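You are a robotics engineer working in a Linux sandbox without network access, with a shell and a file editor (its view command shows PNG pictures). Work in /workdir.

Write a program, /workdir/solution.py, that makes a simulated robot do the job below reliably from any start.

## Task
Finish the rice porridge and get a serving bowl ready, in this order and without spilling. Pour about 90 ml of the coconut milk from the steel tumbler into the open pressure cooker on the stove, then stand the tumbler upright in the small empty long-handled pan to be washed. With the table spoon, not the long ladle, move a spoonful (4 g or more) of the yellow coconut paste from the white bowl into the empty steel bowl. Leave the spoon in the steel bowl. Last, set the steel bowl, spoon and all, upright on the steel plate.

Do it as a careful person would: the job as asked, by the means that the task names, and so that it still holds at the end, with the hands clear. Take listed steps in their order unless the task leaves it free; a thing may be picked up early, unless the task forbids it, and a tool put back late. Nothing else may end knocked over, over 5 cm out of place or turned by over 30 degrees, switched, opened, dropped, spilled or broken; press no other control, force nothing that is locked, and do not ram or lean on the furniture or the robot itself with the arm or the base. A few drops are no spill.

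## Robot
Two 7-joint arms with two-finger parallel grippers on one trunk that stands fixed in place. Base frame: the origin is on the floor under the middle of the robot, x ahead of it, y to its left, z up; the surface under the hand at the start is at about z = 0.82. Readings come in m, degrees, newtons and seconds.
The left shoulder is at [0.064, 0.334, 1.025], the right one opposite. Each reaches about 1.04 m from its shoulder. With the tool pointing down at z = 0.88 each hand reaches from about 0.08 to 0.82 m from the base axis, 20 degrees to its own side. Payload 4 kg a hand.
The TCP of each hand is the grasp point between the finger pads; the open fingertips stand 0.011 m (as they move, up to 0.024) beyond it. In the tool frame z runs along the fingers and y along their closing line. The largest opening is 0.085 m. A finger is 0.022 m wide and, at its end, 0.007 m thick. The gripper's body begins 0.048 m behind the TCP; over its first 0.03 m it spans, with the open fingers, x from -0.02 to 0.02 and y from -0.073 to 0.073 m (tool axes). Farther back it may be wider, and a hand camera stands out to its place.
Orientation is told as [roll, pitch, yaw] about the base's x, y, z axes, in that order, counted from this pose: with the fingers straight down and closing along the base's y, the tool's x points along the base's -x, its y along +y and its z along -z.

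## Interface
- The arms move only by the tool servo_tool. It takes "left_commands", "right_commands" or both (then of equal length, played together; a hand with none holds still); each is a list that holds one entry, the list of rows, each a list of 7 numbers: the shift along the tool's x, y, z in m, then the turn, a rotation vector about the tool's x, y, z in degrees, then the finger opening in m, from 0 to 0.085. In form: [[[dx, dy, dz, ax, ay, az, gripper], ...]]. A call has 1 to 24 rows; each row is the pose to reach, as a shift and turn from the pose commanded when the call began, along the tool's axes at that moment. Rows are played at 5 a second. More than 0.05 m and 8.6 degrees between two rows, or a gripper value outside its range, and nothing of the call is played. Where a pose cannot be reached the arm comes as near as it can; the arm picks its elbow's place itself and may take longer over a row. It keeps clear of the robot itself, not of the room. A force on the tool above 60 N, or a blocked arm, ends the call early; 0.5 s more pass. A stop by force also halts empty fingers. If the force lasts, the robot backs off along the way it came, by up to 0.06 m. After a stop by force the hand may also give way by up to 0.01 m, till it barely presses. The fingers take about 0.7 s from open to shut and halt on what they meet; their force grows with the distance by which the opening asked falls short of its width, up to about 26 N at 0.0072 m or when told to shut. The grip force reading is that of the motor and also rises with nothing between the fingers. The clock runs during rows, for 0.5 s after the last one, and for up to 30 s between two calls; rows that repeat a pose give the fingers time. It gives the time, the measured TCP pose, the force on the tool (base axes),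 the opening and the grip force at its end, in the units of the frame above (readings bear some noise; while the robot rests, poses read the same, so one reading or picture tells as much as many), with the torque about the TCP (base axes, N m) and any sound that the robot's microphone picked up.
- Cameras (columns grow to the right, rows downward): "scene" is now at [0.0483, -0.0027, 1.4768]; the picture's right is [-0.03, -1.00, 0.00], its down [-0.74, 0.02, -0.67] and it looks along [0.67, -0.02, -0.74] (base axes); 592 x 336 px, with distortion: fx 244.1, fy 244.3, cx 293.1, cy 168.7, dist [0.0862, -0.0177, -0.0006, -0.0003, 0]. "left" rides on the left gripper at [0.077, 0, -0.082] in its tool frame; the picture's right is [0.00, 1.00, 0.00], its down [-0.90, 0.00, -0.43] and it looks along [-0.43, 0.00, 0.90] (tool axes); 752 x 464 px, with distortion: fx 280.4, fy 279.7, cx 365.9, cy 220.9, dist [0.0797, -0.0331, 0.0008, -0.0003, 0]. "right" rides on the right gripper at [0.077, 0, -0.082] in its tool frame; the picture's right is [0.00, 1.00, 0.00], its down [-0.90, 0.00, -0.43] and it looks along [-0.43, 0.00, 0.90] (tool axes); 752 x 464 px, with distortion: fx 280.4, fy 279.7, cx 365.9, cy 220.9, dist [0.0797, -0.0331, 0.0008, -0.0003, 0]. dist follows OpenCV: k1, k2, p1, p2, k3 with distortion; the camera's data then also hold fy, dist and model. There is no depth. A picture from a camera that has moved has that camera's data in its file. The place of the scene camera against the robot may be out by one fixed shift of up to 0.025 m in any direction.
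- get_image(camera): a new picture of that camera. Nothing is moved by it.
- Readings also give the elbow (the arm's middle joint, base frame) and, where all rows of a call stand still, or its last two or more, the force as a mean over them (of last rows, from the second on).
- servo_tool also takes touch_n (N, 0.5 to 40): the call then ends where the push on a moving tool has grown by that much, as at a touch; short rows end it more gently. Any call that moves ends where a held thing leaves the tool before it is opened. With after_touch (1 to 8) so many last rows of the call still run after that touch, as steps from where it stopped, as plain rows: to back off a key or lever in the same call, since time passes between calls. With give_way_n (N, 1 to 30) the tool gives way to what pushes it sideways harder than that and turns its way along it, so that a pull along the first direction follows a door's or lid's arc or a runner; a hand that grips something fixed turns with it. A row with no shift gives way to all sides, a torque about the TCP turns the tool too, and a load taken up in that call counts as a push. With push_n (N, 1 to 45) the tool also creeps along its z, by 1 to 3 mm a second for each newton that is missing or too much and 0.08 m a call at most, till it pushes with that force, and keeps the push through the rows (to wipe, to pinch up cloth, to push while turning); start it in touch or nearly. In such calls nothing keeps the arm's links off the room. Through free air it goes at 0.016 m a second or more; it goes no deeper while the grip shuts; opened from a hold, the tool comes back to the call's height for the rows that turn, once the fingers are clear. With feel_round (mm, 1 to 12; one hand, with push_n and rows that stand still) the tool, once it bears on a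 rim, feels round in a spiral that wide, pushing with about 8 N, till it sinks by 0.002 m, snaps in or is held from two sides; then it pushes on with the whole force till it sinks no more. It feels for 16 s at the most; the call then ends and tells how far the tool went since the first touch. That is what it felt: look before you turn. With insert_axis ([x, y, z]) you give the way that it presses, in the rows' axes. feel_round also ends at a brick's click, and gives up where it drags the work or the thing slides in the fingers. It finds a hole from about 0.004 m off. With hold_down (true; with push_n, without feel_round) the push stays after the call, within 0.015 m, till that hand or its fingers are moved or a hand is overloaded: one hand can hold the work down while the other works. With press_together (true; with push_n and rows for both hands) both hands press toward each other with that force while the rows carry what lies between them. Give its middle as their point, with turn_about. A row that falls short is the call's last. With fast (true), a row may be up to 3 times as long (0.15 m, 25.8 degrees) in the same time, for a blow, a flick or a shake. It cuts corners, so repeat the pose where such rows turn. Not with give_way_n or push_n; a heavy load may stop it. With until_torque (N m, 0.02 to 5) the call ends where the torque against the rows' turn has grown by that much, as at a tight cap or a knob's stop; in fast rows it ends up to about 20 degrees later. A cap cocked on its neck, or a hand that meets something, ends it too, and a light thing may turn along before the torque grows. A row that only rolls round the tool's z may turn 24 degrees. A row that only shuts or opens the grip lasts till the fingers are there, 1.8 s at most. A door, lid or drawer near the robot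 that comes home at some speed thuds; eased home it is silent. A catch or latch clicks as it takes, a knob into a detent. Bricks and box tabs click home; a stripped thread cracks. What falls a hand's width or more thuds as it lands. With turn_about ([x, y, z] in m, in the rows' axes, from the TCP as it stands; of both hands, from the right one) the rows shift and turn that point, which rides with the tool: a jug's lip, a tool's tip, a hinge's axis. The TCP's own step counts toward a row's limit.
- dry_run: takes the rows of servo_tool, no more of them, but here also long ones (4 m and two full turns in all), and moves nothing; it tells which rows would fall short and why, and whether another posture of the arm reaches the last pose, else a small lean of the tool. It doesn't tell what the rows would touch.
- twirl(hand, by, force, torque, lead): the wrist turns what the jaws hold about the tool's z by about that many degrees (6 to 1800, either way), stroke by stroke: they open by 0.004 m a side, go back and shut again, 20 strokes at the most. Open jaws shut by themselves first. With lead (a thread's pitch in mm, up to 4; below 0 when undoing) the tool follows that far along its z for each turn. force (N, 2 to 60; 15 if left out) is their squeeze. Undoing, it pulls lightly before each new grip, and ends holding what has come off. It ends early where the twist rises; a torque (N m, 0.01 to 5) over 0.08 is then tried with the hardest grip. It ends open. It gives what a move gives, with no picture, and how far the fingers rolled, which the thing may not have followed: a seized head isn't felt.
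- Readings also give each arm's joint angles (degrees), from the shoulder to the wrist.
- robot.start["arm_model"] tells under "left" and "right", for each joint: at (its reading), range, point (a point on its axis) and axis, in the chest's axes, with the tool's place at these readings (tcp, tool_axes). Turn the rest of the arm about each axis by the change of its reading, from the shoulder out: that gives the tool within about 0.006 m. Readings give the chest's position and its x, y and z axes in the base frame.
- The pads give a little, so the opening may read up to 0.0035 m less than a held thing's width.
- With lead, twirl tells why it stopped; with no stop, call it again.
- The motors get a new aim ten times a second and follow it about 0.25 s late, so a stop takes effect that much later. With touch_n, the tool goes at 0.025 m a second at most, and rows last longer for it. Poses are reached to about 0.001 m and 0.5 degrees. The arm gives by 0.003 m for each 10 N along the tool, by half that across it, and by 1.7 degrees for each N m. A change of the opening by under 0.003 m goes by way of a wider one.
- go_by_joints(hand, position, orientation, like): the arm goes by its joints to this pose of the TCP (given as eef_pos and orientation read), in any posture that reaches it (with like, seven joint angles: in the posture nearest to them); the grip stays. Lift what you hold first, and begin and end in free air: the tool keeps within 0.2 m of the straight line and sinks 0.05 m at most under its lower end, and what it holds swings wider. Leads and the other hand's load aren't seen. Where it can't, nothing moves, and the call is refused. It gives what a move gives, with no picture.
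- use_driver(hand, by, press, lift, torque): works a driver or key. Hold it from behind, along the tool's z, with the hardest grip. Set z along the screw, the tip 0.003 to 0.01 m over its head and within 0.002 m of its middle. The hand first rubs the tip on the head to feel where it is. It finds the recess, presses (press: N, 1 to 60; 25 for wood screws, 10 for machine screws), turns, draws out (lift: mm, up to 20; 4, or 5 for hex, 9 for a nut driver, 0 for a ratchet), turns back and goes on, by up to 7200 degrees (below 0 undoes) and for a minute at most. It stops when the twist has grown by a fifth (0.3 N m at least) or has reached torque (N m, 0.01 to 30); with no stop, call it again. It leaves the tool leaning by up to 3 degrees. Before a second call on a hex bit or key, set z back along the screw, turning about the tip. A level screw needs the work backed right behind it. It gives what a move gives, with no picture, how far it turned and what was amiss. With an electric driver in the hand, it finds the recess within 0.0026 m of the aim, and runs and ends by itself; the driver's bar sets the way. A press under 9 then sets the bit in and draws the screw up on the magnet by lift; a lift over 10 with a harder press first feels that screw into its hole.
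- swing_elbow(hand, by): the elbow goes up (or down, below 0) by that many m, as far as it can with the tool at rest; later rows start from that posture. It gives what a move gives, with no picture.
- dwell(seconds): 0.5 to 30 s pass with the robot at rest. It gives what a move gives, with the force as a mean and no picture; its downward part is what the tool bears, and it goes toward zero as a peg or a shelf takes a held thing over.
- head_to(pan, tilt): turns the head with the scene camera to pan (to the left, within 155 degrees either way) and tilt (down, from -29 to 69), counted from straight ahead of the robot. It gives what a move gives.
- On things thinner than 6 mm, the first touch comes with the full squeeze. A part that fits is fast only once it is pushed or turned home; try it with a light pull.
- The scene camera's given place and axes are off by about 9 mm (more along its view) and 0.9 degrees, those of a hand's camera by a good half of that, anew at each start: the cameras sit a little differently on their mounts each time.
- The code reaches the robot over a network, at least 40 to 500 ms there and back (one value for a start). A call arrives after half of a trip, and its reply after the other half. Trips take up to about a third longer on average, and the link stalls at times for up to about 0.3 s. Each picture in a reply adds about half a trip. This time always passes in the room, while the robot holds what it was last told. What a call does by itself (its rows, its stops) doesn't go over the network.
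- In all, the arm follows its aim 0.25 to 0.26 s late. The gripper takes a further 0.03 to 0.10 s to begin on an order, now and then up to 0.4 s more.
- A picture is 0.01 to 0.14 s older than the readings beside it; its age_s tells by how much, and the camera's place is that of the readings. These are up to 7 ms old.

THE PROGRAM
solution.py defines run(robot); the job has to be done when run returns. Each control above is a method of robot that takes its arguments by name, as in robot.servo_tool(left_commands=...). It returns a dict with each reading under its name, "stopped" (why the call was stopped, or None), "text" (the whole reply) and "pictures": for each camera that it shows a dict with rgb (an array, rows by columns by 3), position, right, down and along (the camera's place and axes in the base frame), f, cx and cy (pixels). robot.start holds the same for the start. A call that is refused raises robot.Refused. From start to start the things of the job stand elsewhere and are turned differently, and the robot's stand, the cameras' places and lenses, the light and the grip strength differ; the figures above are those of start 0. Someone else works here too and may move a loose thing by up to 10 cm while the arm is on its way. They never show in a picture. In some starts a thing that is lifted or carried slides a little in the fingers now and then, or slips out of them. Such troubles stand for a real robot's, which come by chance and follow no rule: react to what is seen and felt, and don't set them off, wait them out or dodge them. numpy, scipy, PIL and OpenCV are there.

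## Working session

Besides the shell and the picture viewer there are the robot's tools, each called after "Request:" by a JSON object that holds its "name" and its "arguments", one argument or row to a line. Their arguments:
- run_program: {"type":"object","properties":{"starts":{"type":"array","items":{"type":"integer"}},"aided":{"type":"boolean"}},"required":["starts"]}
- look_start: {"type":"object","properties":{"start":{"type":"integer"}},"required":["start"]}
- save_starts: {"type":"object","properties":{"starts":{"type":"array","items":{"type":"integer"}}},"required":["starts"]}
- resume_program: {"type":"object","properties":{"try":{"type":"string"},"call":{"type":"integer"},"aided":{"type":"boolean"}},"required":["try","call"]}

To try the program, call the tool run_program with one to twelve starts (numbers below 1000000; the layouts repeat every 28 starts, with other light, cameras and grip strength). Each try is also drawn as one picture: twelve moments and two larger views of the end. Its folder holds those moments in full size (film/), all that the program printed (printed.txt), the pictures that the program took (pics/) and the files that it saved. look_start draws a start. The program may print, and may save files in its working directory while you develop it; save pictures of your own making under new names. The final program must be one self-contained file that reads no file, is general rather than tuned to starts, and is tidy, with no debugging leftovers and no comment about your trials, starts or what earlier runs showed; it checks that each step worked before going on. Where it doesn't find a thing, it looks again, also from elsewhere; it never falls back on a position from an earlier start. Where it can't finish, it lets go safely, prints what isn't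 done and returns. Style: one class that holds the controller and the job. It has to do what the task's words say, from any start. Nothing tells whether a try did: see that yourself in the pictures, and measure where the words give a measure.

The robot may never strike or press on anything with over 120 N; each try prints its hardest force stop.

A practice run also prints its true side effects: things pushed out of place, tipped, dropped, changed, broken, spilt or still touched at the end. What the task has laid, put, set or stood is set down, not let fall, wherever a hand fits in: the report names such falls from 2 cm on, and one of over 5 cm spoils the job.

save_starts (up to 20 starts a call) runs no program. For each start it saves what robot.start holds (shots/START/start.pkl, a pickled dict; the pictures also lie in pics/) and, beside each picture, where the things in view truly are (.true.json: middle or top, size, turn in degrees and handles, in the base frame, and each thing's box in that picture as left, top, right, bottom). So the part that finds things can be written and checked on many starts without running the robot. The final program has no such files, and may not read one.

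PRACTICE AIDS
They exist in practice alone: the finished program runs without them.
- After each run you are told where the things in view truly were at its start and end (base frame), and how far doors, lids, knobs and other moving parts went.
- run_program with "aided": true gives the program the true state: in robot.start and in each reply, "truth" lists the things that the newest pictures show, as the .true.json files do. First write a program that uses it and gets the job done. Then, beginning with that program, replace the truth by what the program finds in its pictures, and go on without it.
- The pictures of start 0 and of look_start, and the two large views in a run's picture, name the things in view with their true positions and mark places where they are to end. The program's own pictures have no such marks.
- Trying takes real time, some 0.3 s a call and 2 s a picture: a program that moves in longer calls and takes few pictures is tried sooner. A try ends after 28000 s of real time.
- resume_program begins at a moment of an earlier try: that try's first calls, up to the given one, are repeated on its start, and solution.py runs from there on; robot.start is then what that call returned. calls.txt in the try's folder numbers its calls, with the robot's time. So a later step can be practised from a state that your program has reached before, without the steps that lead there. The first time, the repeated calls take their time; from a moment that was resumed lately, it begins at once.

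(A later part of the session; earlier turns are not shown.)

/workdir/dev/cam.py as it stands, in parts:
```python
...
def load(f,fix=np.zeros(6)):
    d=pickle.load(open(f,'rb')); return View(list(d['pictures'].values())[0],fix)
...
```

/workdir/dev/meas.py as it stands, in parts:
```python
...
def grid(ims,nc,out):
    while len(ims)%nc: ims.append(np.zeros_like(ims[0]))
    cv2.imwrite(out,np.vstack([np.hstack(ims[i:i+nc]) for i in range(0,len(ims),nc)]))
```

Request:
{"name": "run_program", "arguments": {
  "starts": [0],
  "aided": true
}}

```text
start 0: the program ran to its end; ended at 378 s after 150 calls; force stops 0; side effects: none; picture: runs/008_start0/film.png
truly, at the start (base frame, m): tumbler of coconut milk middle [0.566, -0.1, 0.866], turned -60.0 degrees; pressure cooker middle [0.793, 0.058, 1.003], turned -90.0 degrees; milk pan middle [0.504, -0.397, 0.869], turned -68.0 degrees; spoon middle [0.293, 0.108, 0.829], turned 42.0 degrees; white bowl of coconut paste middle [0.475, 0.13, 0.85], turned -83.0 degrees; steel bowl middle [0.391, 0.43, 0.845], turned -174.0 degrees; steel plate top [0.35, -0.09, 0.821], turned -90.0 degrees; ladle middle [0.318, -0.627, 0.825], turned -89.0 degrees; right burner knob middle [0.666, -0.291, 0.873], turned to 0.0 degrees (shut 0.0, open 180.0); steel plate middle [0.35, -0.09, 0.83], turned -90.0 degrees
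truly, at the end (base frame, m): tumbler of coconut milk middle [0.566, -0.1, 0.866], turned -60.0 degrees; pressure cooker middle [0.793, 0.058, 1.003], turned -90.0 degrees; milk pan middle [0.504, -0.397, 0.869], turned -68.0 degrees; spoon middle [0.292, 0.11, 0.829], turned 43.0 degrees; white bowl of coconut paste middle [0.475, 0.13, 0.85], turned -83.0 degrees; steel bowl middle [0.387, 0.429, 0.845], turned -170.0 degrees; steel plate middle [0.35, -0.09, 0.83], turned -90.0 degrees; left burner knob middle [0.666, 0.02, 0.873], turned to 0.0 degrees (shut 0.0, open 180.0); right burner knob middle [0.666, -0.291, 0.873], turned to 0.0 degrees (shut 0.0, open 180.0); lighter button middle [0.717, -0.132, 0.916], slid to -0.0 (shut 0.0, open 0.014); gas lighter middle [0.805, -0.139, 0.915], turned -94.0 degrees; pressure weight middle [0.735, 0.265, 0.837], turned -90.0 degrees; left burner head middle [0.844, 0.05, 0.914], turned -90.0 degrees; left pan support middle [0.844, 0.05, 0.919], turned -90.0 degrees; right burner head middle [0.843, -0.321, 0.914], turned -90.0 degrees; right pan support middle [0.843, -0.321, 0.919], turned -90.0 degrees
truly, parts that move: right burner knob turns from 0 (shut) to 180 (open) degrees: 0 at the start, 0 to 0 on the way, 0 at the end; lighter button slides from 0 (shut) to 14 (open) mm: -0 at the start, -0 to -0 on the way, -0 at the end; left burner knob turns from 0 (shut) to 180 (open) degrees: 0 at the start, 0 to 0 on the way, 0 at the end; right pot cupboard door turns from 0 (shut) to 108 (open) degrees: 0 at the start, 0 to 0 on the way, 0 at the end; left pot cupboard door turns from 0 (shut) to 108 (open) degrees: 0 at the start, 0 to 0 on the way, 0 at the end
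.0003  0.0346] 0.0102 [41.7, 9.4, 38.6, 118.4, 23.6, 55.5, -101.2]
short left 0.0034609146568188327 0.36055500081778175 [34.2, 25.1, 20.2, 81.2, -28.8, 90.1, -52.9]
k4a 163.1 [0.433, 0.094, 0.891] 42.0 3 [ 0.0243 -0.0005  0.0349] 0.0102 [86.4, 33.6, 42.3, 105.4, 10.9, 49.6, -98.3]
k4b 168.8 [0.383, 0.366, 0.906] 84.0 3 [ 0.0241 -0.0005  0.0345] 0.0102 [70.1, 25.3, 58.0, 121.1, 10.8, 49.8, -105.2]
k4c 181.3 [0.393, 0.451, 0.954] 84.0 5 [ 0.024  -0.0006  0.0344] 0.0102 [49.9, 10.6, 48.9, 118.5, 21.2, 54.1, -97.8]
short left 0.0035672994838706687 0.10745991196765145 [38.8, 25.8, 27.5, 80.8, -31.6, 91.9, -50.9]
k5a 193.2 [0.434, 0.094, 0.891] 42.0 3 [0.0246 0.     0.0347] 0.0102 [90.6, 35.8, 49.7, 105.7, 4.7, 48.8, -92.2]
k5b 198.9 [0.382, 0.365, 0.906] 84.0 3 [ 0.0247 -0.0003  0.0347] 0.0102 [75.2, 28.5, 65.8, 121.6, 5.5, 48.9, -99.4]
k5c 211.3 [0.391, 0.451, 0.953] 85.0 5 [ 0.0242 -0.0007  0.0345] 0.0102 [54.6, 11.6, 55.0, 118.8, 19.3, 53.5, -96.0]
d0 224.7 [0.391, 0.43, 0.845] -174.0 0 [-0.0697 -0.0002  0.1899] 0.0301 [88.2, -49.0, 53.5, 117.6, 51.2, 80.6, -42.9]
d1 229.3 [0.391, 0.43, 0.845] -174.0 0 [ 0.0001 -0.0537  0.0438] 0.0301 [136.8, -43.0, 104.4, 124.3, 60.4, 71.9, -66.6]
d2 231.8 [0.388, 0.429, 0.846] -171.0 0 [-0.003  -0.053   0.0425] 0.0045 [136.7, -43.0, 104.3, 124.3, 60.4, 71.9, -66.5]
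[-0.4, 0.2, -0.9]
d3 234.6 [0.389, 0.43, 0.874] -171.0 0 [-0.0023 -0.0532  0.0428] 0.0045 [133.7, -40.2, 100.4, 122.0, 56.2, 74.5, -62.3]
  W d [-1.27, -1.27, -1.27, -1.28]
resync 0.005471745608121747 0.19999999999999898 
stopped in row 9 (left hand): the force on the tool changed by as much as was asked; the commanded pose now lies on the row's line, as far along as the tool got
short left 0.005471745608121747 0.19999999999999898 [136.6, -42.9, 104.3, 124.5, 60.2, 71.6, -66.6]
[0.3899, 0.3657, 0.8713]
short left 0.005218237250260049 0.20000000000000387 [85.6, -46.9, 53.9, 117.6, 49.2, 78.1, -40.6]
d4 365.0 [0.387, 0.429, 0.845] -170.0 0 [-0.0722 -0.0003  0.1912] 0.0299 [85.7, -46.7, 54.1, 117.6, 49.2, 78.1, -40.7]
short left 0.0036249137920783122 0.47813700389895286 [75.5, 45.2, 52.2, 113.6, 19.3, 59.7, -123.4]
side 369.5 [0.387, 0.429, 0.845] -170.0 0 [ 0.0011 -0.019   0.141 ] 0.0299 [75.5, 45.0, 52.2, 113.7, 19.4, 59.6, -123.3]
w0 374.0 [0.387, 0.429, 0.845] -170.0 0 [-0.1332 -0.2984  0.0753] 0.0299 [50.7, 13.2, 19.0, 113.6, 16.8, 34.0, -45.3]
w1 378.2 [0.387, 0.429, 0.845] -170.0 0 [ 0.1608 -0.2004  0.322 ] 0.0299 [78.3, 57.3, 42.8, 68.0, 9.8, 87.2, -116.5]
```

```bash
cd /workdir && ls dev out runs && cat dev/base.py && cat dev/e7.py
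```

```text
dev:
ba.py
base.py
cam.py
e1.py
e2.py
e3.py
e4.py
e5.py
e6.py
e7.py
kin.py
meas.py
mont.py
mp.py

out:
a.png
b.png
fix0_left.npy
fix0_right.npy
m1.png

runs:
002_start0
003_start0
004_start0
005_start0
006_start0
007_start0
008_start0
import numpy as np, pickle, cv2, time
from scipy.spatial.transform import Rotation
np.set_printoptions(precision=4,suppress=True,linewidth=170)
X,Y,Z=np.eye(3)
DOWN=np.diag([-1.,1.,-1.])
def rot(axis,deg):
    a=np.asarray(axis,float)
    return Rotation.from_rotvec(a/np.linalg.norm(a)*deg,degrees=True).as_matrix()
def aim(heading,pitch,roll=0.):
    return rot(Z,heading)@rot(Y,-pitch)@np.diag([1.,-1.,-1.])@rot(Z,roll)
def flat(deg): return np.array([np.cos(np.radians(deg)),np.sin(np.radians(deg)),0.])
def bearing(v): return np.degrees(np.arctan2(v[1],v[0]))
class Base:
    def __init__(s,robot):
        s.robot=robot; s.st=dict(robot.start); s.n=0; s.truth={}
        s.note(robot.start)
        s.cmd={h:s.pose(h) for h in('left','right')}
        s.grip={h:min(0.085,s.st[h+'_gripper_width']) for h in('left','right')}
    def note(s,r):
        s.st.update(r)
        for t in r.get('truth',[]) or []:
            if 'centre' in t: s.truth[t['name']]=t
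        return r
    def pose(s,h):
        return np.array(s.st[h+'_eef_pos']),Rotation.from_euler('xyz',s.st[h+'_orientation'],degrees=True).as_matrix()@DOWN
    def rows(s,h,poses):
        p0,R0=s.cmd[h]
        return [[*map(float,R0.T@(p-p0)),*map(float,Rotation.from_matrix(R0.T@R).as_rotvec(degrees=True)),float(s.grip[h])] for p,R in poses]
    def play(s,h,poses,**kw):
        for i in range(0,len(poses),24):
            r=s.note(s.robot.servo_tool(**{h+'_commands':[s.rows(h,poses[i:i+24])]},**kw))
            s.cmd[h]=poses[i:i+24][-1]; q=s.pose(h)
            e=np.linalg.norm(q[0]-s.cmd[h][0]); ea=np.degrees(Rotation.from_matrix(q[1]@s.cmd[h][1].T).magnitude())
            if r['stopped'] or e>0.008 or ea>3: s.cmd[h]=q; print('resync',e,ea,r['text'].split('head pan')[1][20:])
            if r['stopped']: break
        return r
    def line(s,a,b,step=0.04,turn=7.):
        rv=Rotation.from_matrix(b[1]@a[1].T).as_rotvec()
        n=max(1,int(np.ceil(max(np.linalg.norm(b[0]-a[0])/step,np.degrees(np.linalg.norm(rv))/turn))))
        return [(a[0]+(b[0]-a[0])*k/n,Rotation.from_rotvec(rv*k/n).as_matrix()@a[1]) for k in range(1,n+1)]
    def move(s,h,p,R=None,step=0.04,turn=7.,**kw):
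        a=s.cmd[h]; R=a[1] if R is None else R
        r=s.play(h,s.line(a,(np.array(p,float),R),step,turn),**kw)
        q=s.pose(h)
        e=np.linalg.norm(q[0]-p); ea=np.degrees(Rotation.from_matrix(q[1]@R.T).magnitude())
        if e>0.003 or ea>1.5: print('short',h,e,ea,s.st[h+'_joint angles'])
        return r
    def jump(s,h,p,R,like):
        o=Rotation.from_matrix(R@DOWN.T).as_euler('xyz',degrees=True)
        s.cmd[h]=(np.array(p,float),R)
        return s.note(s.robot.go_by_joints(hand=h,position=[float(v) for v in p],orientation=[float(v) for v in o],like=like))
    def fingers(s,h,w,n=1):
        s.grip[h]=w
        return s.note(s.robot.servo_tool(**{h+'_commands':[[[0,0,0,0,0,0,w]]*n]}))
    def shot(s,cam,name=None):
        r=s.note(s.robot.get_image(camera=cam))
        if name:
            pickle.dump({k:v for k,v in r.items()},open(f'{name}.pkl','wb'))
        return r['pictures'][cam]
    def err(s,h):
        q=s.pose(h); return np.round((q[0]-s.cmd[h][0])*1000,1),np.round(Rotation.from_matrix(q[1]@s.cmd[h][1].T).as_rotvec(degrees=True),1)
    def T(s,name): return np.array(s.truth[[k for k in s.truth if k.startswith(name)][0]]['centre'])
def run(robot):
    b=Base(robot)
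    b.jump('right',[0.5,-0.33,1.12],aim(0,25),[0,10,0,100,0,50,0])
    b.jump('left',[0.5,0.33,1.12],aim(0,25),[0,10,0,100,0,50,0])
    h='left'; G=30
    def still(): b.note(robot.dwell(seconds=0.6))
    def sp(n,*cams,what='spoon'):
        still()
        for c in cams or [h]: b.shot(c,n+c[0])
        T=b.truth[what]; p,R=b.pose(h)
        print(n,b.st['time'],T['centre'],T['yaw'],T['tilt'],R.T@(T['centre']-p),b.st['left_gripper_width'],b.st['left_joint angles'])
    def weigh(n,k=4):
        print('  W',n,[b.note(robot.dwell(seconds=30))['left_mean force'][2] for _ in range(k)])
    def bowl(tag,lean):
        s=b.T('steel bowl'); b.move(h,s+Z*0.2,aim(0,20)); b.fingers(h,0.03); sp(tag+'0',what='steel bowl'); s=b.T('steel bowl')
        out=flat(-90); R=rot(np.cross(Z,out),lean)@aim(0,0)
        p=np.array([s[0],s[1],0.871])+out*0.0635
        b.move(h,p-R@Z*0.06,R); b.move(h,p,R,step=0.01); sp(tag+'1',what='steel bowl')
        b.fingers(h,0.); sp(tag+'2',what='steel bowl'); print(b.st['left_force'])
        b.move(h,p+Z*0.03,step=0.01); sp(tag+'3',what='steel bowl'); weigh(tag)
        r=b.move(h,p-Z*0.005,step=0.004,touch_n=2); print(r['left_eef_pos']); b.fingers(h,0.03); b.move(h,p-R@Z*0.06,step=0.01); b.move(h,s+Z*0.2,aim(0,20)); sp(tag+'4',what='steel bowl')
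    for k in range(2):
        T=b.truth['spoon']; hd=T['yaw']; p=np.array(T['centre'])-flat(hd)*0.038; p[2]=0.82
        b.move(h,p+Z*(0.18-0.08*k),aim(hd,G)); sp(f's{k}')
    b.fingers(h,0.022)
    b.move(h,p+Z*0.04,step=0.02)
    r=b.move(h,p+Z*0.01,step=0.003,touch_n=2); print(r['left_eef_pos'],r['left_force'])
    z=r['left_eef_pos'][2]
    b.move(h,p+Z*(z-0.82+0.001))
    b.fingers(h,0.0); sp('s4')
    pg,Rg=b.pose(h); tip=Rg.T@(np.array(T['centre'])+flat(hd)*0.094+Z*0.004-pg); print('tip',tip)
    b.move(h,p+Z*0.15,step=0.015); sp('s5')
    w=b.T('white'); s=b.T('steel bowl')
    def P(c,x,z,a):
        hd=42 if c is w else 84
        R=aim(hd,G-a); return np.array([c[0],c[1],z])+flat(hd)*x-R@tip,R
    def go(*a,step=0.005,turn=2.5,**kw): return b.move(h,*P(*a),step=step,turn=turn,**kw)
    strokes=[[(-0.005,0.855,38),(0.005,0.831,36),(0.028,0.833,27),(0.045,0.857,14),(0.04,0.895,0)],
             [(-0.025,0.855,55),(-0.018,0.833,52),(0.0,0.830,40),(0.028,0.833,27),(0.045,0.857,14),(0.04,0.895,0)],
             [(-0.025,0.855,55),(-0.018,0.833,52),(0.0,0.830,40),(0.028,0.833,27),(0.04,0.84,21),(0.046,0.85,15),(0.04,0.895,0)],
             [(0.028,0.86,28),(0.028,0.833,27),(0.04,0.895,0)],
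             [(-0.025,0.855,55),(-0.018,0.837,52),(0.0,0.836,40),(0.035,0.838,27),(0.045,0.857,14),(0.04,0.895,0)],
             [(-0.025,0.855,55),(-0.018,0.833,52),(0.0,0.830,40),(0.028,0.833,27),(0.045,0.857,14),(0.04,0.895,0)]]
    for i in range(6):
        S=strokes[i]
        go(w,S[0][0],0.93,S[0][2],step=0.03,turn=6)
        poses=[]; a=b.cmd[h]
        for k in S:
            q=P(w,*k); poses+=b.line(a,q,0.006 if k is not S[0] else 0.02,2.5); a=q
        b.play(h,poses)
        sp(f'k{i}a')
        go(w,0.04,0.91,0,step=0.01)
        go(s,0.03,0.91,0,step=0.02,turn=3); sp(f'k{i}b')
        go(s,0.0,0.85,40,step=0.02,turn=6); go(s,-0.015,0.85,78,step=0.02,turn=6); b.note(robot.dwell(seconds=3))
        go(s,-0.015,0.9,50,step=0.03,turn=7)
        go(s,0.115,0.95,5,step=0.03,turn=7); sp(f'k{i}c')
    b.move(h,pg+Z*0.12,Rg); b.move(h,pg,step=0.01); b.fingers(h,0.03); b.move(h,pg+Z*0.15)
    bowl('d',17)
    b.move(h,s+[0.0,-0.12,0.08],aim(84,55)); sp('side',what='steel bowl')
    b.move(h,w+[0.0,0,0.12],aim(0,25)); sp('w0',what='steel bowl')
    b.move(h,w+[-0.02,-0.1,0.08],aim(70,50)); sp('w1',what='steel bowl')
```

```bash
cd /workdir && cat dev/kin.py dev/cam.py dev/meas.py dev/ba.py dev/mp.py; ls runs/008_start0
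```

```text
import numpy as np, pickle
from scipy.spatial.transform import Rotation as Rot
R0=np.diag([-1.,1.,-1.])
def rot(axis,deg):
    a=np.asarray(axis,float); a=a/np.linalg.norm(a); t=np.radians(deg)
    K=np.array([[0,-a[2],a[1]],[a[2],0,-a[0]],[-a[1],a[0],0]])
    return np.eye(3)+np.sin(t)*K+(1-np.cos(t))*K@K
X,Y,Z=np.eye(3)
class Arm:
    def __init__(s,m,chest):
        s.at=np.array(m['at']); s.rng=np.array(m['range']); s.pt=np.array(m['point'])+chest
        s.ax=np.array(m['axis']); s.ax/=np.linalg.norm(s.ax,axis=1)[:,None]
        s.tcp=np.array(m['tcp'])+chest; s.R=np.array(m['tool_axes']).T
    def fk(s,q):
        R=np.eye(3); t=np.zeros(3); P=[];A=[]
        for i in range(7):
            P.append(R@s.pt[i]+t); A.append(R@s.ax[i])
            r=rot(s.ax[i],q[i]-s.at[i])
            t=t+R@(s.pt[i]-r@s.pt[i]); R=R@r
        return R@s.tcp+t,R@s.R,np.array(P),np.array(A)
    def ik(s,p,R,q,n=60,margin=3):
        q=np.array(q,float)
        for _ in range(n):
            tp,tR,P,A=s.fk(q)
            e=np.r_[p-tp,0.3*Rot.from_matrix(R@tR.T).as_rotvec()]
            if np.linalg.norm(e)<3e-4: return q,0
            J=np.vstack([np.cross(A,tp-P).T,0.3*A.T])
            free=np.ones(7)
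            for k in range(3):
                Jf=J*free
                dq=np.degrees(Jf.T@np.linalg.solve(Jf@Jf.T+1e-4*np.eye(6),e))
                m=np.abs(dq).max()
                if m>15: dq*=15/m
                hit=((q+dq<s.rng[:,0]+margin)|(q+dq>s.rng[:,1]-margin))&(free>0)
                if not hit.any(): break
                free[hit]=0
            q=np.clip(q+dq,s.rng[:,0]+margin,s.rng[:,1]-margin)
        return q,np.linalg.norm(e)
def arms(i=0):
    d=pickle.load(open(f'/workdir/shots/{i}/start.pkl','rb'))
    return {h:Arm(d['arm_model'][h],np.array(d['chest position'])) for h in('left','right')},d
import numpy as np, cv2, pickle
from scipy.spatial.transform import Rotation
from scipy.optimize import least_squares
from scipy.ndimage import map_coordinates
class View:
    def __init__(s,pic,fix=np.zeros(6)):
        s.pic=pic; s.rgb=pic['rgb']; s.f=np.array([pic['f'],pic['fy']]); s.c=np.array([pic['cx'],pic['cy']]); s.k=np.array(pic['dist'],float)
        u,_,vt=np.linalg.svd(np.array([pic['right'],pic['down'],pic['along']]).T); s.R0=u@vt; s.p0=np.array(pic['position'],float)
        s.gray=cv2.cvtColor(s.rgb,cv2.COLOR_RGB2GRAY).astype(np.float32); s.set(fix)
    def set(s,fix):
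        s.p=s.p0+s.R0@fix[:3]; s.R=s.R0@Rotation.from_rotvec(fix[3:6]).as_matrix(); s.fs=1+(fix[6] if len(fix)>6 else 0)
    def px(s,P):
        q=(np.asarray(P)-s.p)@s.R; x=q[...,0]/q[...,2]; y=q[...,1]/q[...,2]; r2=x*x+y*y; k=s.k
        g=1+k[0]*r2+k[1]*r2*r2
        return np.stack([x*g+2*k[2]*x*y+k[3]*(r2+2*x*x),y*g+k[2]*(r2+2*y*y)+2*k[3]*x*y],-1)*s.f*s.fs+s.c
    def rays(s,uv):
        d=(np.asarray(uv,float)-s.c)/s.f/s.fs; x=d[...,0].copy(); y=d[...,1].copy(); k=s.k
        for _ in range(8):
            r2=x*x+y*y; g=1+k[0]*r2+k[1]*r2*r2
            x,y=(d[...,0]-2*k[2]*x*y-k[3]*(r2+2*x*x))/g,(d[...,1]-k[2]*(r2+2*y*y)-2*k[3]*x*y)/g
        return np.stack([x,y,np.ones_like(x)],-1)@s.R.T
    def on(s,uv,z):
        d=s.rays(uv); return s.p+d*((z-s.p[2])/d[...,2])[...,None]
    def at(s,P,img=None):
        uv=s.px(P); return map_coordinates(s.gray if img is None else img,[uv[...,1],uv[...,0]],order=1,cval=np.nan)
def load(f,fix=np.zeros(6)):
    d=pickle.load(open(f,'rb')); return View(list(d['pictures'].values())[0],fix)
def circ(c,r,n=120):
    a=np.linspace(0,2*np.pi,n,endpoint=False); return np.array(c)+r*np.stack([np.cos(a),np.sin(a),0*a],-1)
def edge(v,c,r,band,n=120,img=None,sign=1):
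    d=circ([0,0,0],1,n); rr=np.arange(r-band,r+band,0.0002)
    P=np.array(c)+d[:,None]*rr[None,:,None]; g=v.at(P,img)
    from scipy.ndimage import gaussian_filter1d
    dg=-sign*gaussian_filter1d(g,3,axis=1,order=1); dg=np.nan_to_num(dg)
    i=dg.argmax(1); ok=dg.max(1)>1.0
    return v.px(P[np.arange(n),i])[ok]
def fitc(v,uv,z):
    P=v.on(uv,z)[:,:2]; c=P.mean(0); r=np.linalg.norm(P-c,axis=1).mean()
    o=least_squares(lambda x:np.linalg.norm(P-x[:2],axis=1)-x[2],[*c,r],loss='cauchy',f_scale=0.0005)
    return o.x,np.abs(o.fun)<0.001
def crop(v,P,half,scale,curves=[],pts=[]):
    uv=v.px(P); x0,y0=int(uv[0]-half),int(uv[1]-half)
    M=np.array([[scale,0,-x0*scale],[0,scale,-y0*scale]],float)
    im=cv2.warpAffine(v.rgb[:,:,::-1],M,(2*half*scale,2*half*scale),flags=cv2.INTER_CUBIC)
    for C in curves:
        for q in v.px(C): cv2.circle(im,tuple(np.round((q-[x0,y0])*scale).astype(int)),1,(0,0,255),-1)
    for U in pts:
        for q in U: cv2.circle(im,tuple(np.round((q-[x0,y0])*scale).astype(int)),1,(0,255,0),-1)
    return im
from cam import *
np.set_printoptions(precision=4,suppress=True,linewidth=170)
def meas(V,x0,bands=(0.006,0.003,0.0015),sign=1,img=None,name=''):
    x=np.array(x0,float)
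    for band in bands:
        E=[edge(v,x[:3],x[3],band,sign=sign,img=None if img is None else img(v)) for v in V]
        o=least_squares(lambda x:np.concatenate([np.linalg.norm((v.on(e,x[2])-x[:3])[:,:2],axis=1)-x[3] for v,e in zip(V,E)]),x,loss='cauchy',f_scale=band/6,x_scale=[.01]*4); x=o.x
    print(name,x,np.mean(np.abs(o.fun)<0.0006))
    return V,x,E
def yel(v):
    a=v.rgb.astype(np.float32); return np.minimum(a[...,0],a[...,1])-a[...,2]
def grid(ims,nc,out):
    while len(ims)%nc: ims.append(np.zeros_like(ims[0]))
    cv2.imwrite(out,np.vstack([np.hstack(ims[i:i+nc]) for i in range(0,len(ims),nc)]))
from cam import *
import itertools,time
def feats(v):
    g=cv2.cvtColor(v.rgb,cv2.COLOR_RGB2GRAY); g=(255*(g/255.)**0.6).astype(np.uint8)
    m=np.full(g.shape,255,np.uint8); m[340:]=0; m[255:,160:285]=0; m[255:,450:580]=0
    k,d=cv2.SIFT_create(contrastThreshold=0.012).detectAndCompute(g,m)
    return np.array([a.pt for a in k]),d
def gap(a,b,ua,ub):
    da=a.rays(ua); db=b.rays(ub); da/=np.linalg.norm(da,axis=1)[:,None]; db/=np.linalg.norm(db,axis=1)[:,None]
    n=np.cross(da,db); nn=np.linalg.norm(n,axis=1); w=b.p-a.p
    ta=np.einsum('ij,ij->i',np.cross(w,db),n)/nn**2; tb=np.einsum('ij,ij->i',np.cross(w,da),n)/nn**2
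    return (n@w)/nn/np.hypot(ta,tb)*280,(a.p+da*ta[:,None]+b.p+db*tb[:,None])/2,nn
def calibrate(V,usef=False,verbose=True):
    F=[feats(v) for v in V]; M=[]
    for i,j in itertools.combinations(range(len(V)),2):
        if np.linalg.norm(V[i].p-V[j].p)<0.03: continue
        mm=[m for m,n in cv2.BFMatcher().knnMatch(F[i][1],F[j][1],k=2) if m.distance<0.7*n.distance]
        if len(mm)<8: continue
        ua=F[i][0][[m.queryIdx for m in mm]]; ub=F[j][0][[m.trainIdx for m in mm]]
        g,P,nn=gap(V[i],V[j],ua,ub); ok=(np.abs(g)<8)&(P[:,2]>0.79)&(P[:,2]<1.1)&(nn>0.1)
        if ok.sum()>5: M.append((i,j,ua[ok],ub[ok]))
    def res(x):
        for v in V: v.set(x)
        return np.r_[np.concatenate([gap(V[i],V[j],a,b)[0] for i,j,a,b in M]),x[:3]/0.005*0.3,x[3:6]/0.01*0.3,x[6]/(0.02 if usef else 1e-5)*0.3]
    x=np.zeros(7)
    for fs in(2,0.7,0.3):
        o=least_squares(res,x,loss='cauchy',f_scale=fs,x_scale=[.01]*7); x=o.x
    for v in V: v.set(x)
    if verbose:
        print(x,'n',len(o.fun),'med',np.median(np.abs(o.fun)),'sd',0.3*np.sqrt(np.diag(np.linalg.inv(o.jac.T@o.jac))))
        for i,j,a,b in M:
            g,P,_=gap(V[i],V[j],a,b); z=P[(np.abs(g)<0.6)&(P[:,2]<0.835),2]
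            print(i,j,len(g),'%.2f'%np.median(np.abs(g)),len(z),np.percentile(z,[25,50,75]) if len(z) else '')
    return x
import pickle,sys,numpy as np,cv2,os
# mp.py out ncols scale files...
out=sys.argv[1]; nc=int(sys.argv[2]); sc=float(sys.argv[3]); ims=[]
for f in sys.argv[4:]:
    if f.endswith('pkl'):
        d=pickle.load(open(f,'rb')); im=list(d['pictures'].values())[0]['rgb'][:,:,::-1].copy()
    else: im=cv2.imread(f)
    im=cv2.resize(im,(int(752*sc),int(464*sc)),interpolation=cv2.INTER_AREA if sc<1 else cv2.INTER_CUBIC)
    cv2.putText(im,os.path.basename(f)[:-4],(5,20),0,0.6,(0,0,255),2); ims.append(im)
while len(ims)%nc: ims.append(np.zeros_like(ims[0]))
cv2.imwrite(out,np.vstack([np.hstack(ims[i:i+nc]) for i in range(0,len(ims),nc)]))
calls.txt
d0l.pkl
d1l.pkl
d2l.pkl
d3l.pkl
d4l.pkl
film
film.png
k0al.pkl
k0bl.pkl
k0cl.pkl
k1al.pkl
k1bl.pkl
k1cl.pkl
k2al.pkl
k2bl.pkl
k2cl.pkl
k3al.pkl
k3bl.pkl
k3cl.pkl
k4al.pkl
k4bl.pkl
k4cl.pkl
k5al.pkl
k5bl.pkl
k5cl.pkl
pics
printed.txt
s0l.pkl
s1l.pkl
s4l.pkl
s5l.pkl
sidel.pkl
solution.py
w0l.pkl
w1l.pkl
```

```bash
cd /workdir && python3 - <<'E'
import sys; sys.path.insert(0,'dev')
from cam import *
from meas import grid
ims=[]
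for t in 'abc':
  for i in range(6):
    v=load(f'runs/008_start0/k{i}{t}l.pkl')
    im=v.rgb[:,:,::-1]
    if t in 'ab': c=im[20:200,276:456]
    else: c=im[120:340,256:476]
    c=cv2.resize(c,(300,300),interpolation=cv2.INTER_CUBIC); cv2.putText(c,f'{i}{t}',(5,20),0,0.6,(0,0,255),2); ims.append(c)
grid(ims,6,'out/a.png')
E
python3 dev/mp.py out/b.png 3 0.8 runs/008_start0/{k0al,k5cl,sidel,w0l,w1l,d3l}.pkl; cat runs/008_start0/printed.txt
```

```text
s0 22.1 [0.293, 0.108, 0.829] 42.0 0 [-0.0521 -0.0003  0.167 ] 0.0852 [62.7, 14.0, -15.8, 108.4, 30.2, 76.7, -132.5]
s1 24.6 [0.293, 0.108, 0.829] 42.0 0 [-0.0133 -0.0004  0.098 ] 0.0852 [64.2, 21.5, -14.5, 116.1, 34.7, 64.4, -141.7]
resync 0.016209003389778456 1.0549156803909948e-14 
stopped in row 7 (left hand): the force on the tool changed by as much as was asked; the commanded pose now lies on the row's line, as far along as the tool got
short left 0.016209003389778456 1.0549156803909948e-14 [66.9, 30.7, -11.5, 120.7, 40.8, 53.3, -151.5]
[0.2653, 0.0826, 0.8462] [1.6, -0.5, 0.9]
s4 32.2 [0.293, 0.108, 0.829] 42.0 1 [0.024  0.0003 0.035 ] 0.0102 [67.0, 30.6, -11.5, 120.8, 40.7, 53.4, -151.6]
tip [0.1074 0.0002 0.0785]
s5 36.0 [0.292, 0.108, 0.95] 42.0 1 [ 0.0239 -0.0001  0.0359] 0.0102 [64.2, 16.5, -14.4, 111.7, 31.3, 71.7, -135.8]
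k0a 45.5 [0.433, 0.095, 0.891] 42.0 2 [ 0.024  -0.0004  0.035 ] 0.0102 [63.1, 28.7, 7.8, 104.9, 32.1, 55.6, -118.7]
k0b 51.2 [0.382, 0.367, 0.905] 84.0 2 [ 0.0239 -0.0003  0.0347] 0.0102 [44.9, 18.4, 22.6, 120.8, 27.0, 54.5, -125.0]
k0c 63.6 [0.393, 0.451, 0.954] 84.0 6 [ 0.0237 -0.0007  0.035 ] 0.0102 [22.9, 8.7, 17.2, 117.4, 26.8, 57.3, -104.9]
k1a 75.5 [0.435, 0.093, 0.891] 42.0 2 [ 0.0237 -0.0009  0.0357] 0.0102 [71.5, 29.7, 19.9, 104.7, 25.7, 53.2, -112.6]
k1b 81.3 [0.384, 0.366, 0.905] 84.0 2 [ 0.0236 -0.0004  0.035 ] 0.0102 [54.1, 20.0, 34.7, 120.6, 22.7, 52.9, -119.6]
k1c 93.8 [0.392, 0.452, 0.952] 84.0 6 [0.0243 0.     0.0359] 0.0102 [30.5, 8.9, 26.1, 118.1, 25.5, 56.2, -103.7]
k2a 105.7 [0.435, 0.094, 0.89] 42.0 2 [0.0238 0.0003 0.0348] 0.0102 [79.6, 31.3, 32.2, 105.2, 18.0, 50.7, -105.1]
k2b 111.6 [0.384, 0.366, 0.905] 84.0 2 [ 0.0241 -0.      0.0356] 0.0102 [63.6, 22.2, 47.6, 121.1, 17.2, 50.9, -113.0]
k2c 124.1 [0.392, 0.452, 0.953] 84.0 6 [ 0.0242 -0.0007  0.0347] 0.0102 [41.1, 9.7, 38.7, 118.2, 23.0, 55.2, -100.4]
k3a 133.0 [0.435, 0.094, 0.891] 42.0 3 [0.0243 0.0003 0.0351] 0.0102 [79.0, 31.1, 31.1, 105.2, 18.8, 51.1, -105.8]
k3b 138.9 [0.385, 0.366, 0.906] 84.0 3 [0.0246 0.0003 0.0351] 0.0102 [63.5, 22.5, 47.7, 120.7, 16.8, 51.2, -112.4]
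k3c 151.4 [0.391, 0.45, 0.954] 84.0 5 [ 0.0237 -0.0003  0.0346] 0.0102 [41.7, 9.4, 38.6, 118.4, 23.6, 55.5, -101.2]
short left 0.0034609146568188327 0.36055500081778175 [34.2, 25.1, 20.2, 81.2, -28.8, 90.1, -52.9]
k4a 163.1 [0.433, 0.094, 0.891] 42.0 3 [ 0.0243 -0.0005  0.0349] 0.0102 [86.4, 33.6, 42.3, 105.4, 10.9, 49.6, -98.3]
k4b 168.8 [0.383, 0.366, 0.906] 84.0 3 [ 0.0241 -0.0005  0.0345] 0.0102 [70.1, 25.3, 58.0, 121.1, 10.8, 49.8, -105.2]
k4c 181.3 [0.393, 0.451, 0.954] 84.0 5 [ 0.024  -0.0006  0.0344] 0.0102 [49.9, 10.6, 48.9, 118.5, 21.2, 54.1, -97.8]
short left 0.0035672994838706687 0.10745991196765145 [38.8, 25.8, 27.5, 80.8, -31.6, 91.9, -50.9]
k5a 193.2 [0.434, 0.094, 0.891] 42.0 3 [0.0246 0.     0.0347] 0.0102 [90.6, 35.8, 49.7, 105.7, 4.7, 48.8, -92.2]
k5b 198.9 [0.382, 0.365, 0.906] 84.0 3 [ 0.0247 -0.0003  0.0347] 0.0102 [75.2, 28.5, 65.8, 121.6, 5.5, 48.9, -99.4]
k5c 211.3 [0.391, 0.451, 0.953] 85.0 5 [ 0.0242 -0.0007  0.0345] 0.0102 [54.6, 11.6, 55.0, 118.8, 19.3, 53.5, -96.0]
d0 224.7 [0.391, 0.43, 0.845] -174.0 0 [-0.0697 -0.0002  0.1899] 0.0301 [88.2, -49.0, 53.5, 117.6, 51.2, 80.6, -42.9]
d1 229.3 [0.391, 0.43, 0.845] -174.0 0 [ 0.0001 -0.0537  0.0438] 0.0301 [136.8, -43.0, 104.4, 124.3, 60.4, 71.9, -66.6]
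d2 231.8 [0.388, 0.429, 0.846] -171.0 0 [-0.003  -0.053   0.0425] 0.0045 [136.7, -43.0, 104.3, 124.3, 60.4, 71.9, -66.5]
[-0.4, 0.2, -0.9]
d3 234.6 [0.389, 0.43, 0.874] -171.0 0 [-0.0023 -0.0532  0.0428] 0.0045 [133.7, -40.2, 100.4, 122.0, 56.2, 74.5, -62.3]
  W d [-1.27, -1.27, -1.27, -1.28]
resync 0.005471745608121747 0.19999999999999898 
stopped in row 9 (left hand): the force on the tool changed by as much as was asked; the commanded pose now lies on the row's line, as far along as the tool got
short left 0.005471745608121747 0.19999999999999898 [136.6, -42.9, 104.3, 124.5, 60.2, 71.6, -66.6]
[0.3899, 0.3657, 0.8713]
short left 0.005218237250260049 0.20000000000000387 [85.6, -46.9, 53.9, 117.6, 49.2, 78.1, -40.6]
d4 365.0 [0.387, 0.429, 0.845] -170.0 0 [-0.0722 -0.0003  0.1912] 0.0299 [85.7, -46.7, 54.1, 117.6, 49.2, 78.1, -40.7]
short left 0.0036249137920783122 0.47813700389895286 [75.5, 45.2, 52.2, 113.6, 19.3, 59.7, -123.4]
side 369.5 [0.387, 0.429, 0.845] -170.0 0 [ 0.0011 -0.019   0.141 ] 0.0299 [75.5, 45.0, 52.2, 113.7, 19.4, 59.6, -123.3]
w0 374.0 [0.387, 0.429, 0.845] -170.0 0 [-0.1332 -0.2984  0.0753] 0.0299 [50.7, 13.2, 19.0, 113.6, 16.8, 34.0, -45.3]
w1 378.2 [0.387, 0.429, 0.845] -170.0 0 [ 0.1608 -0.2004  0.322 ] 0.0299 [78.3, 57.3, 42.8, 68.0, 9.8, 87.2, -116.5]
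```

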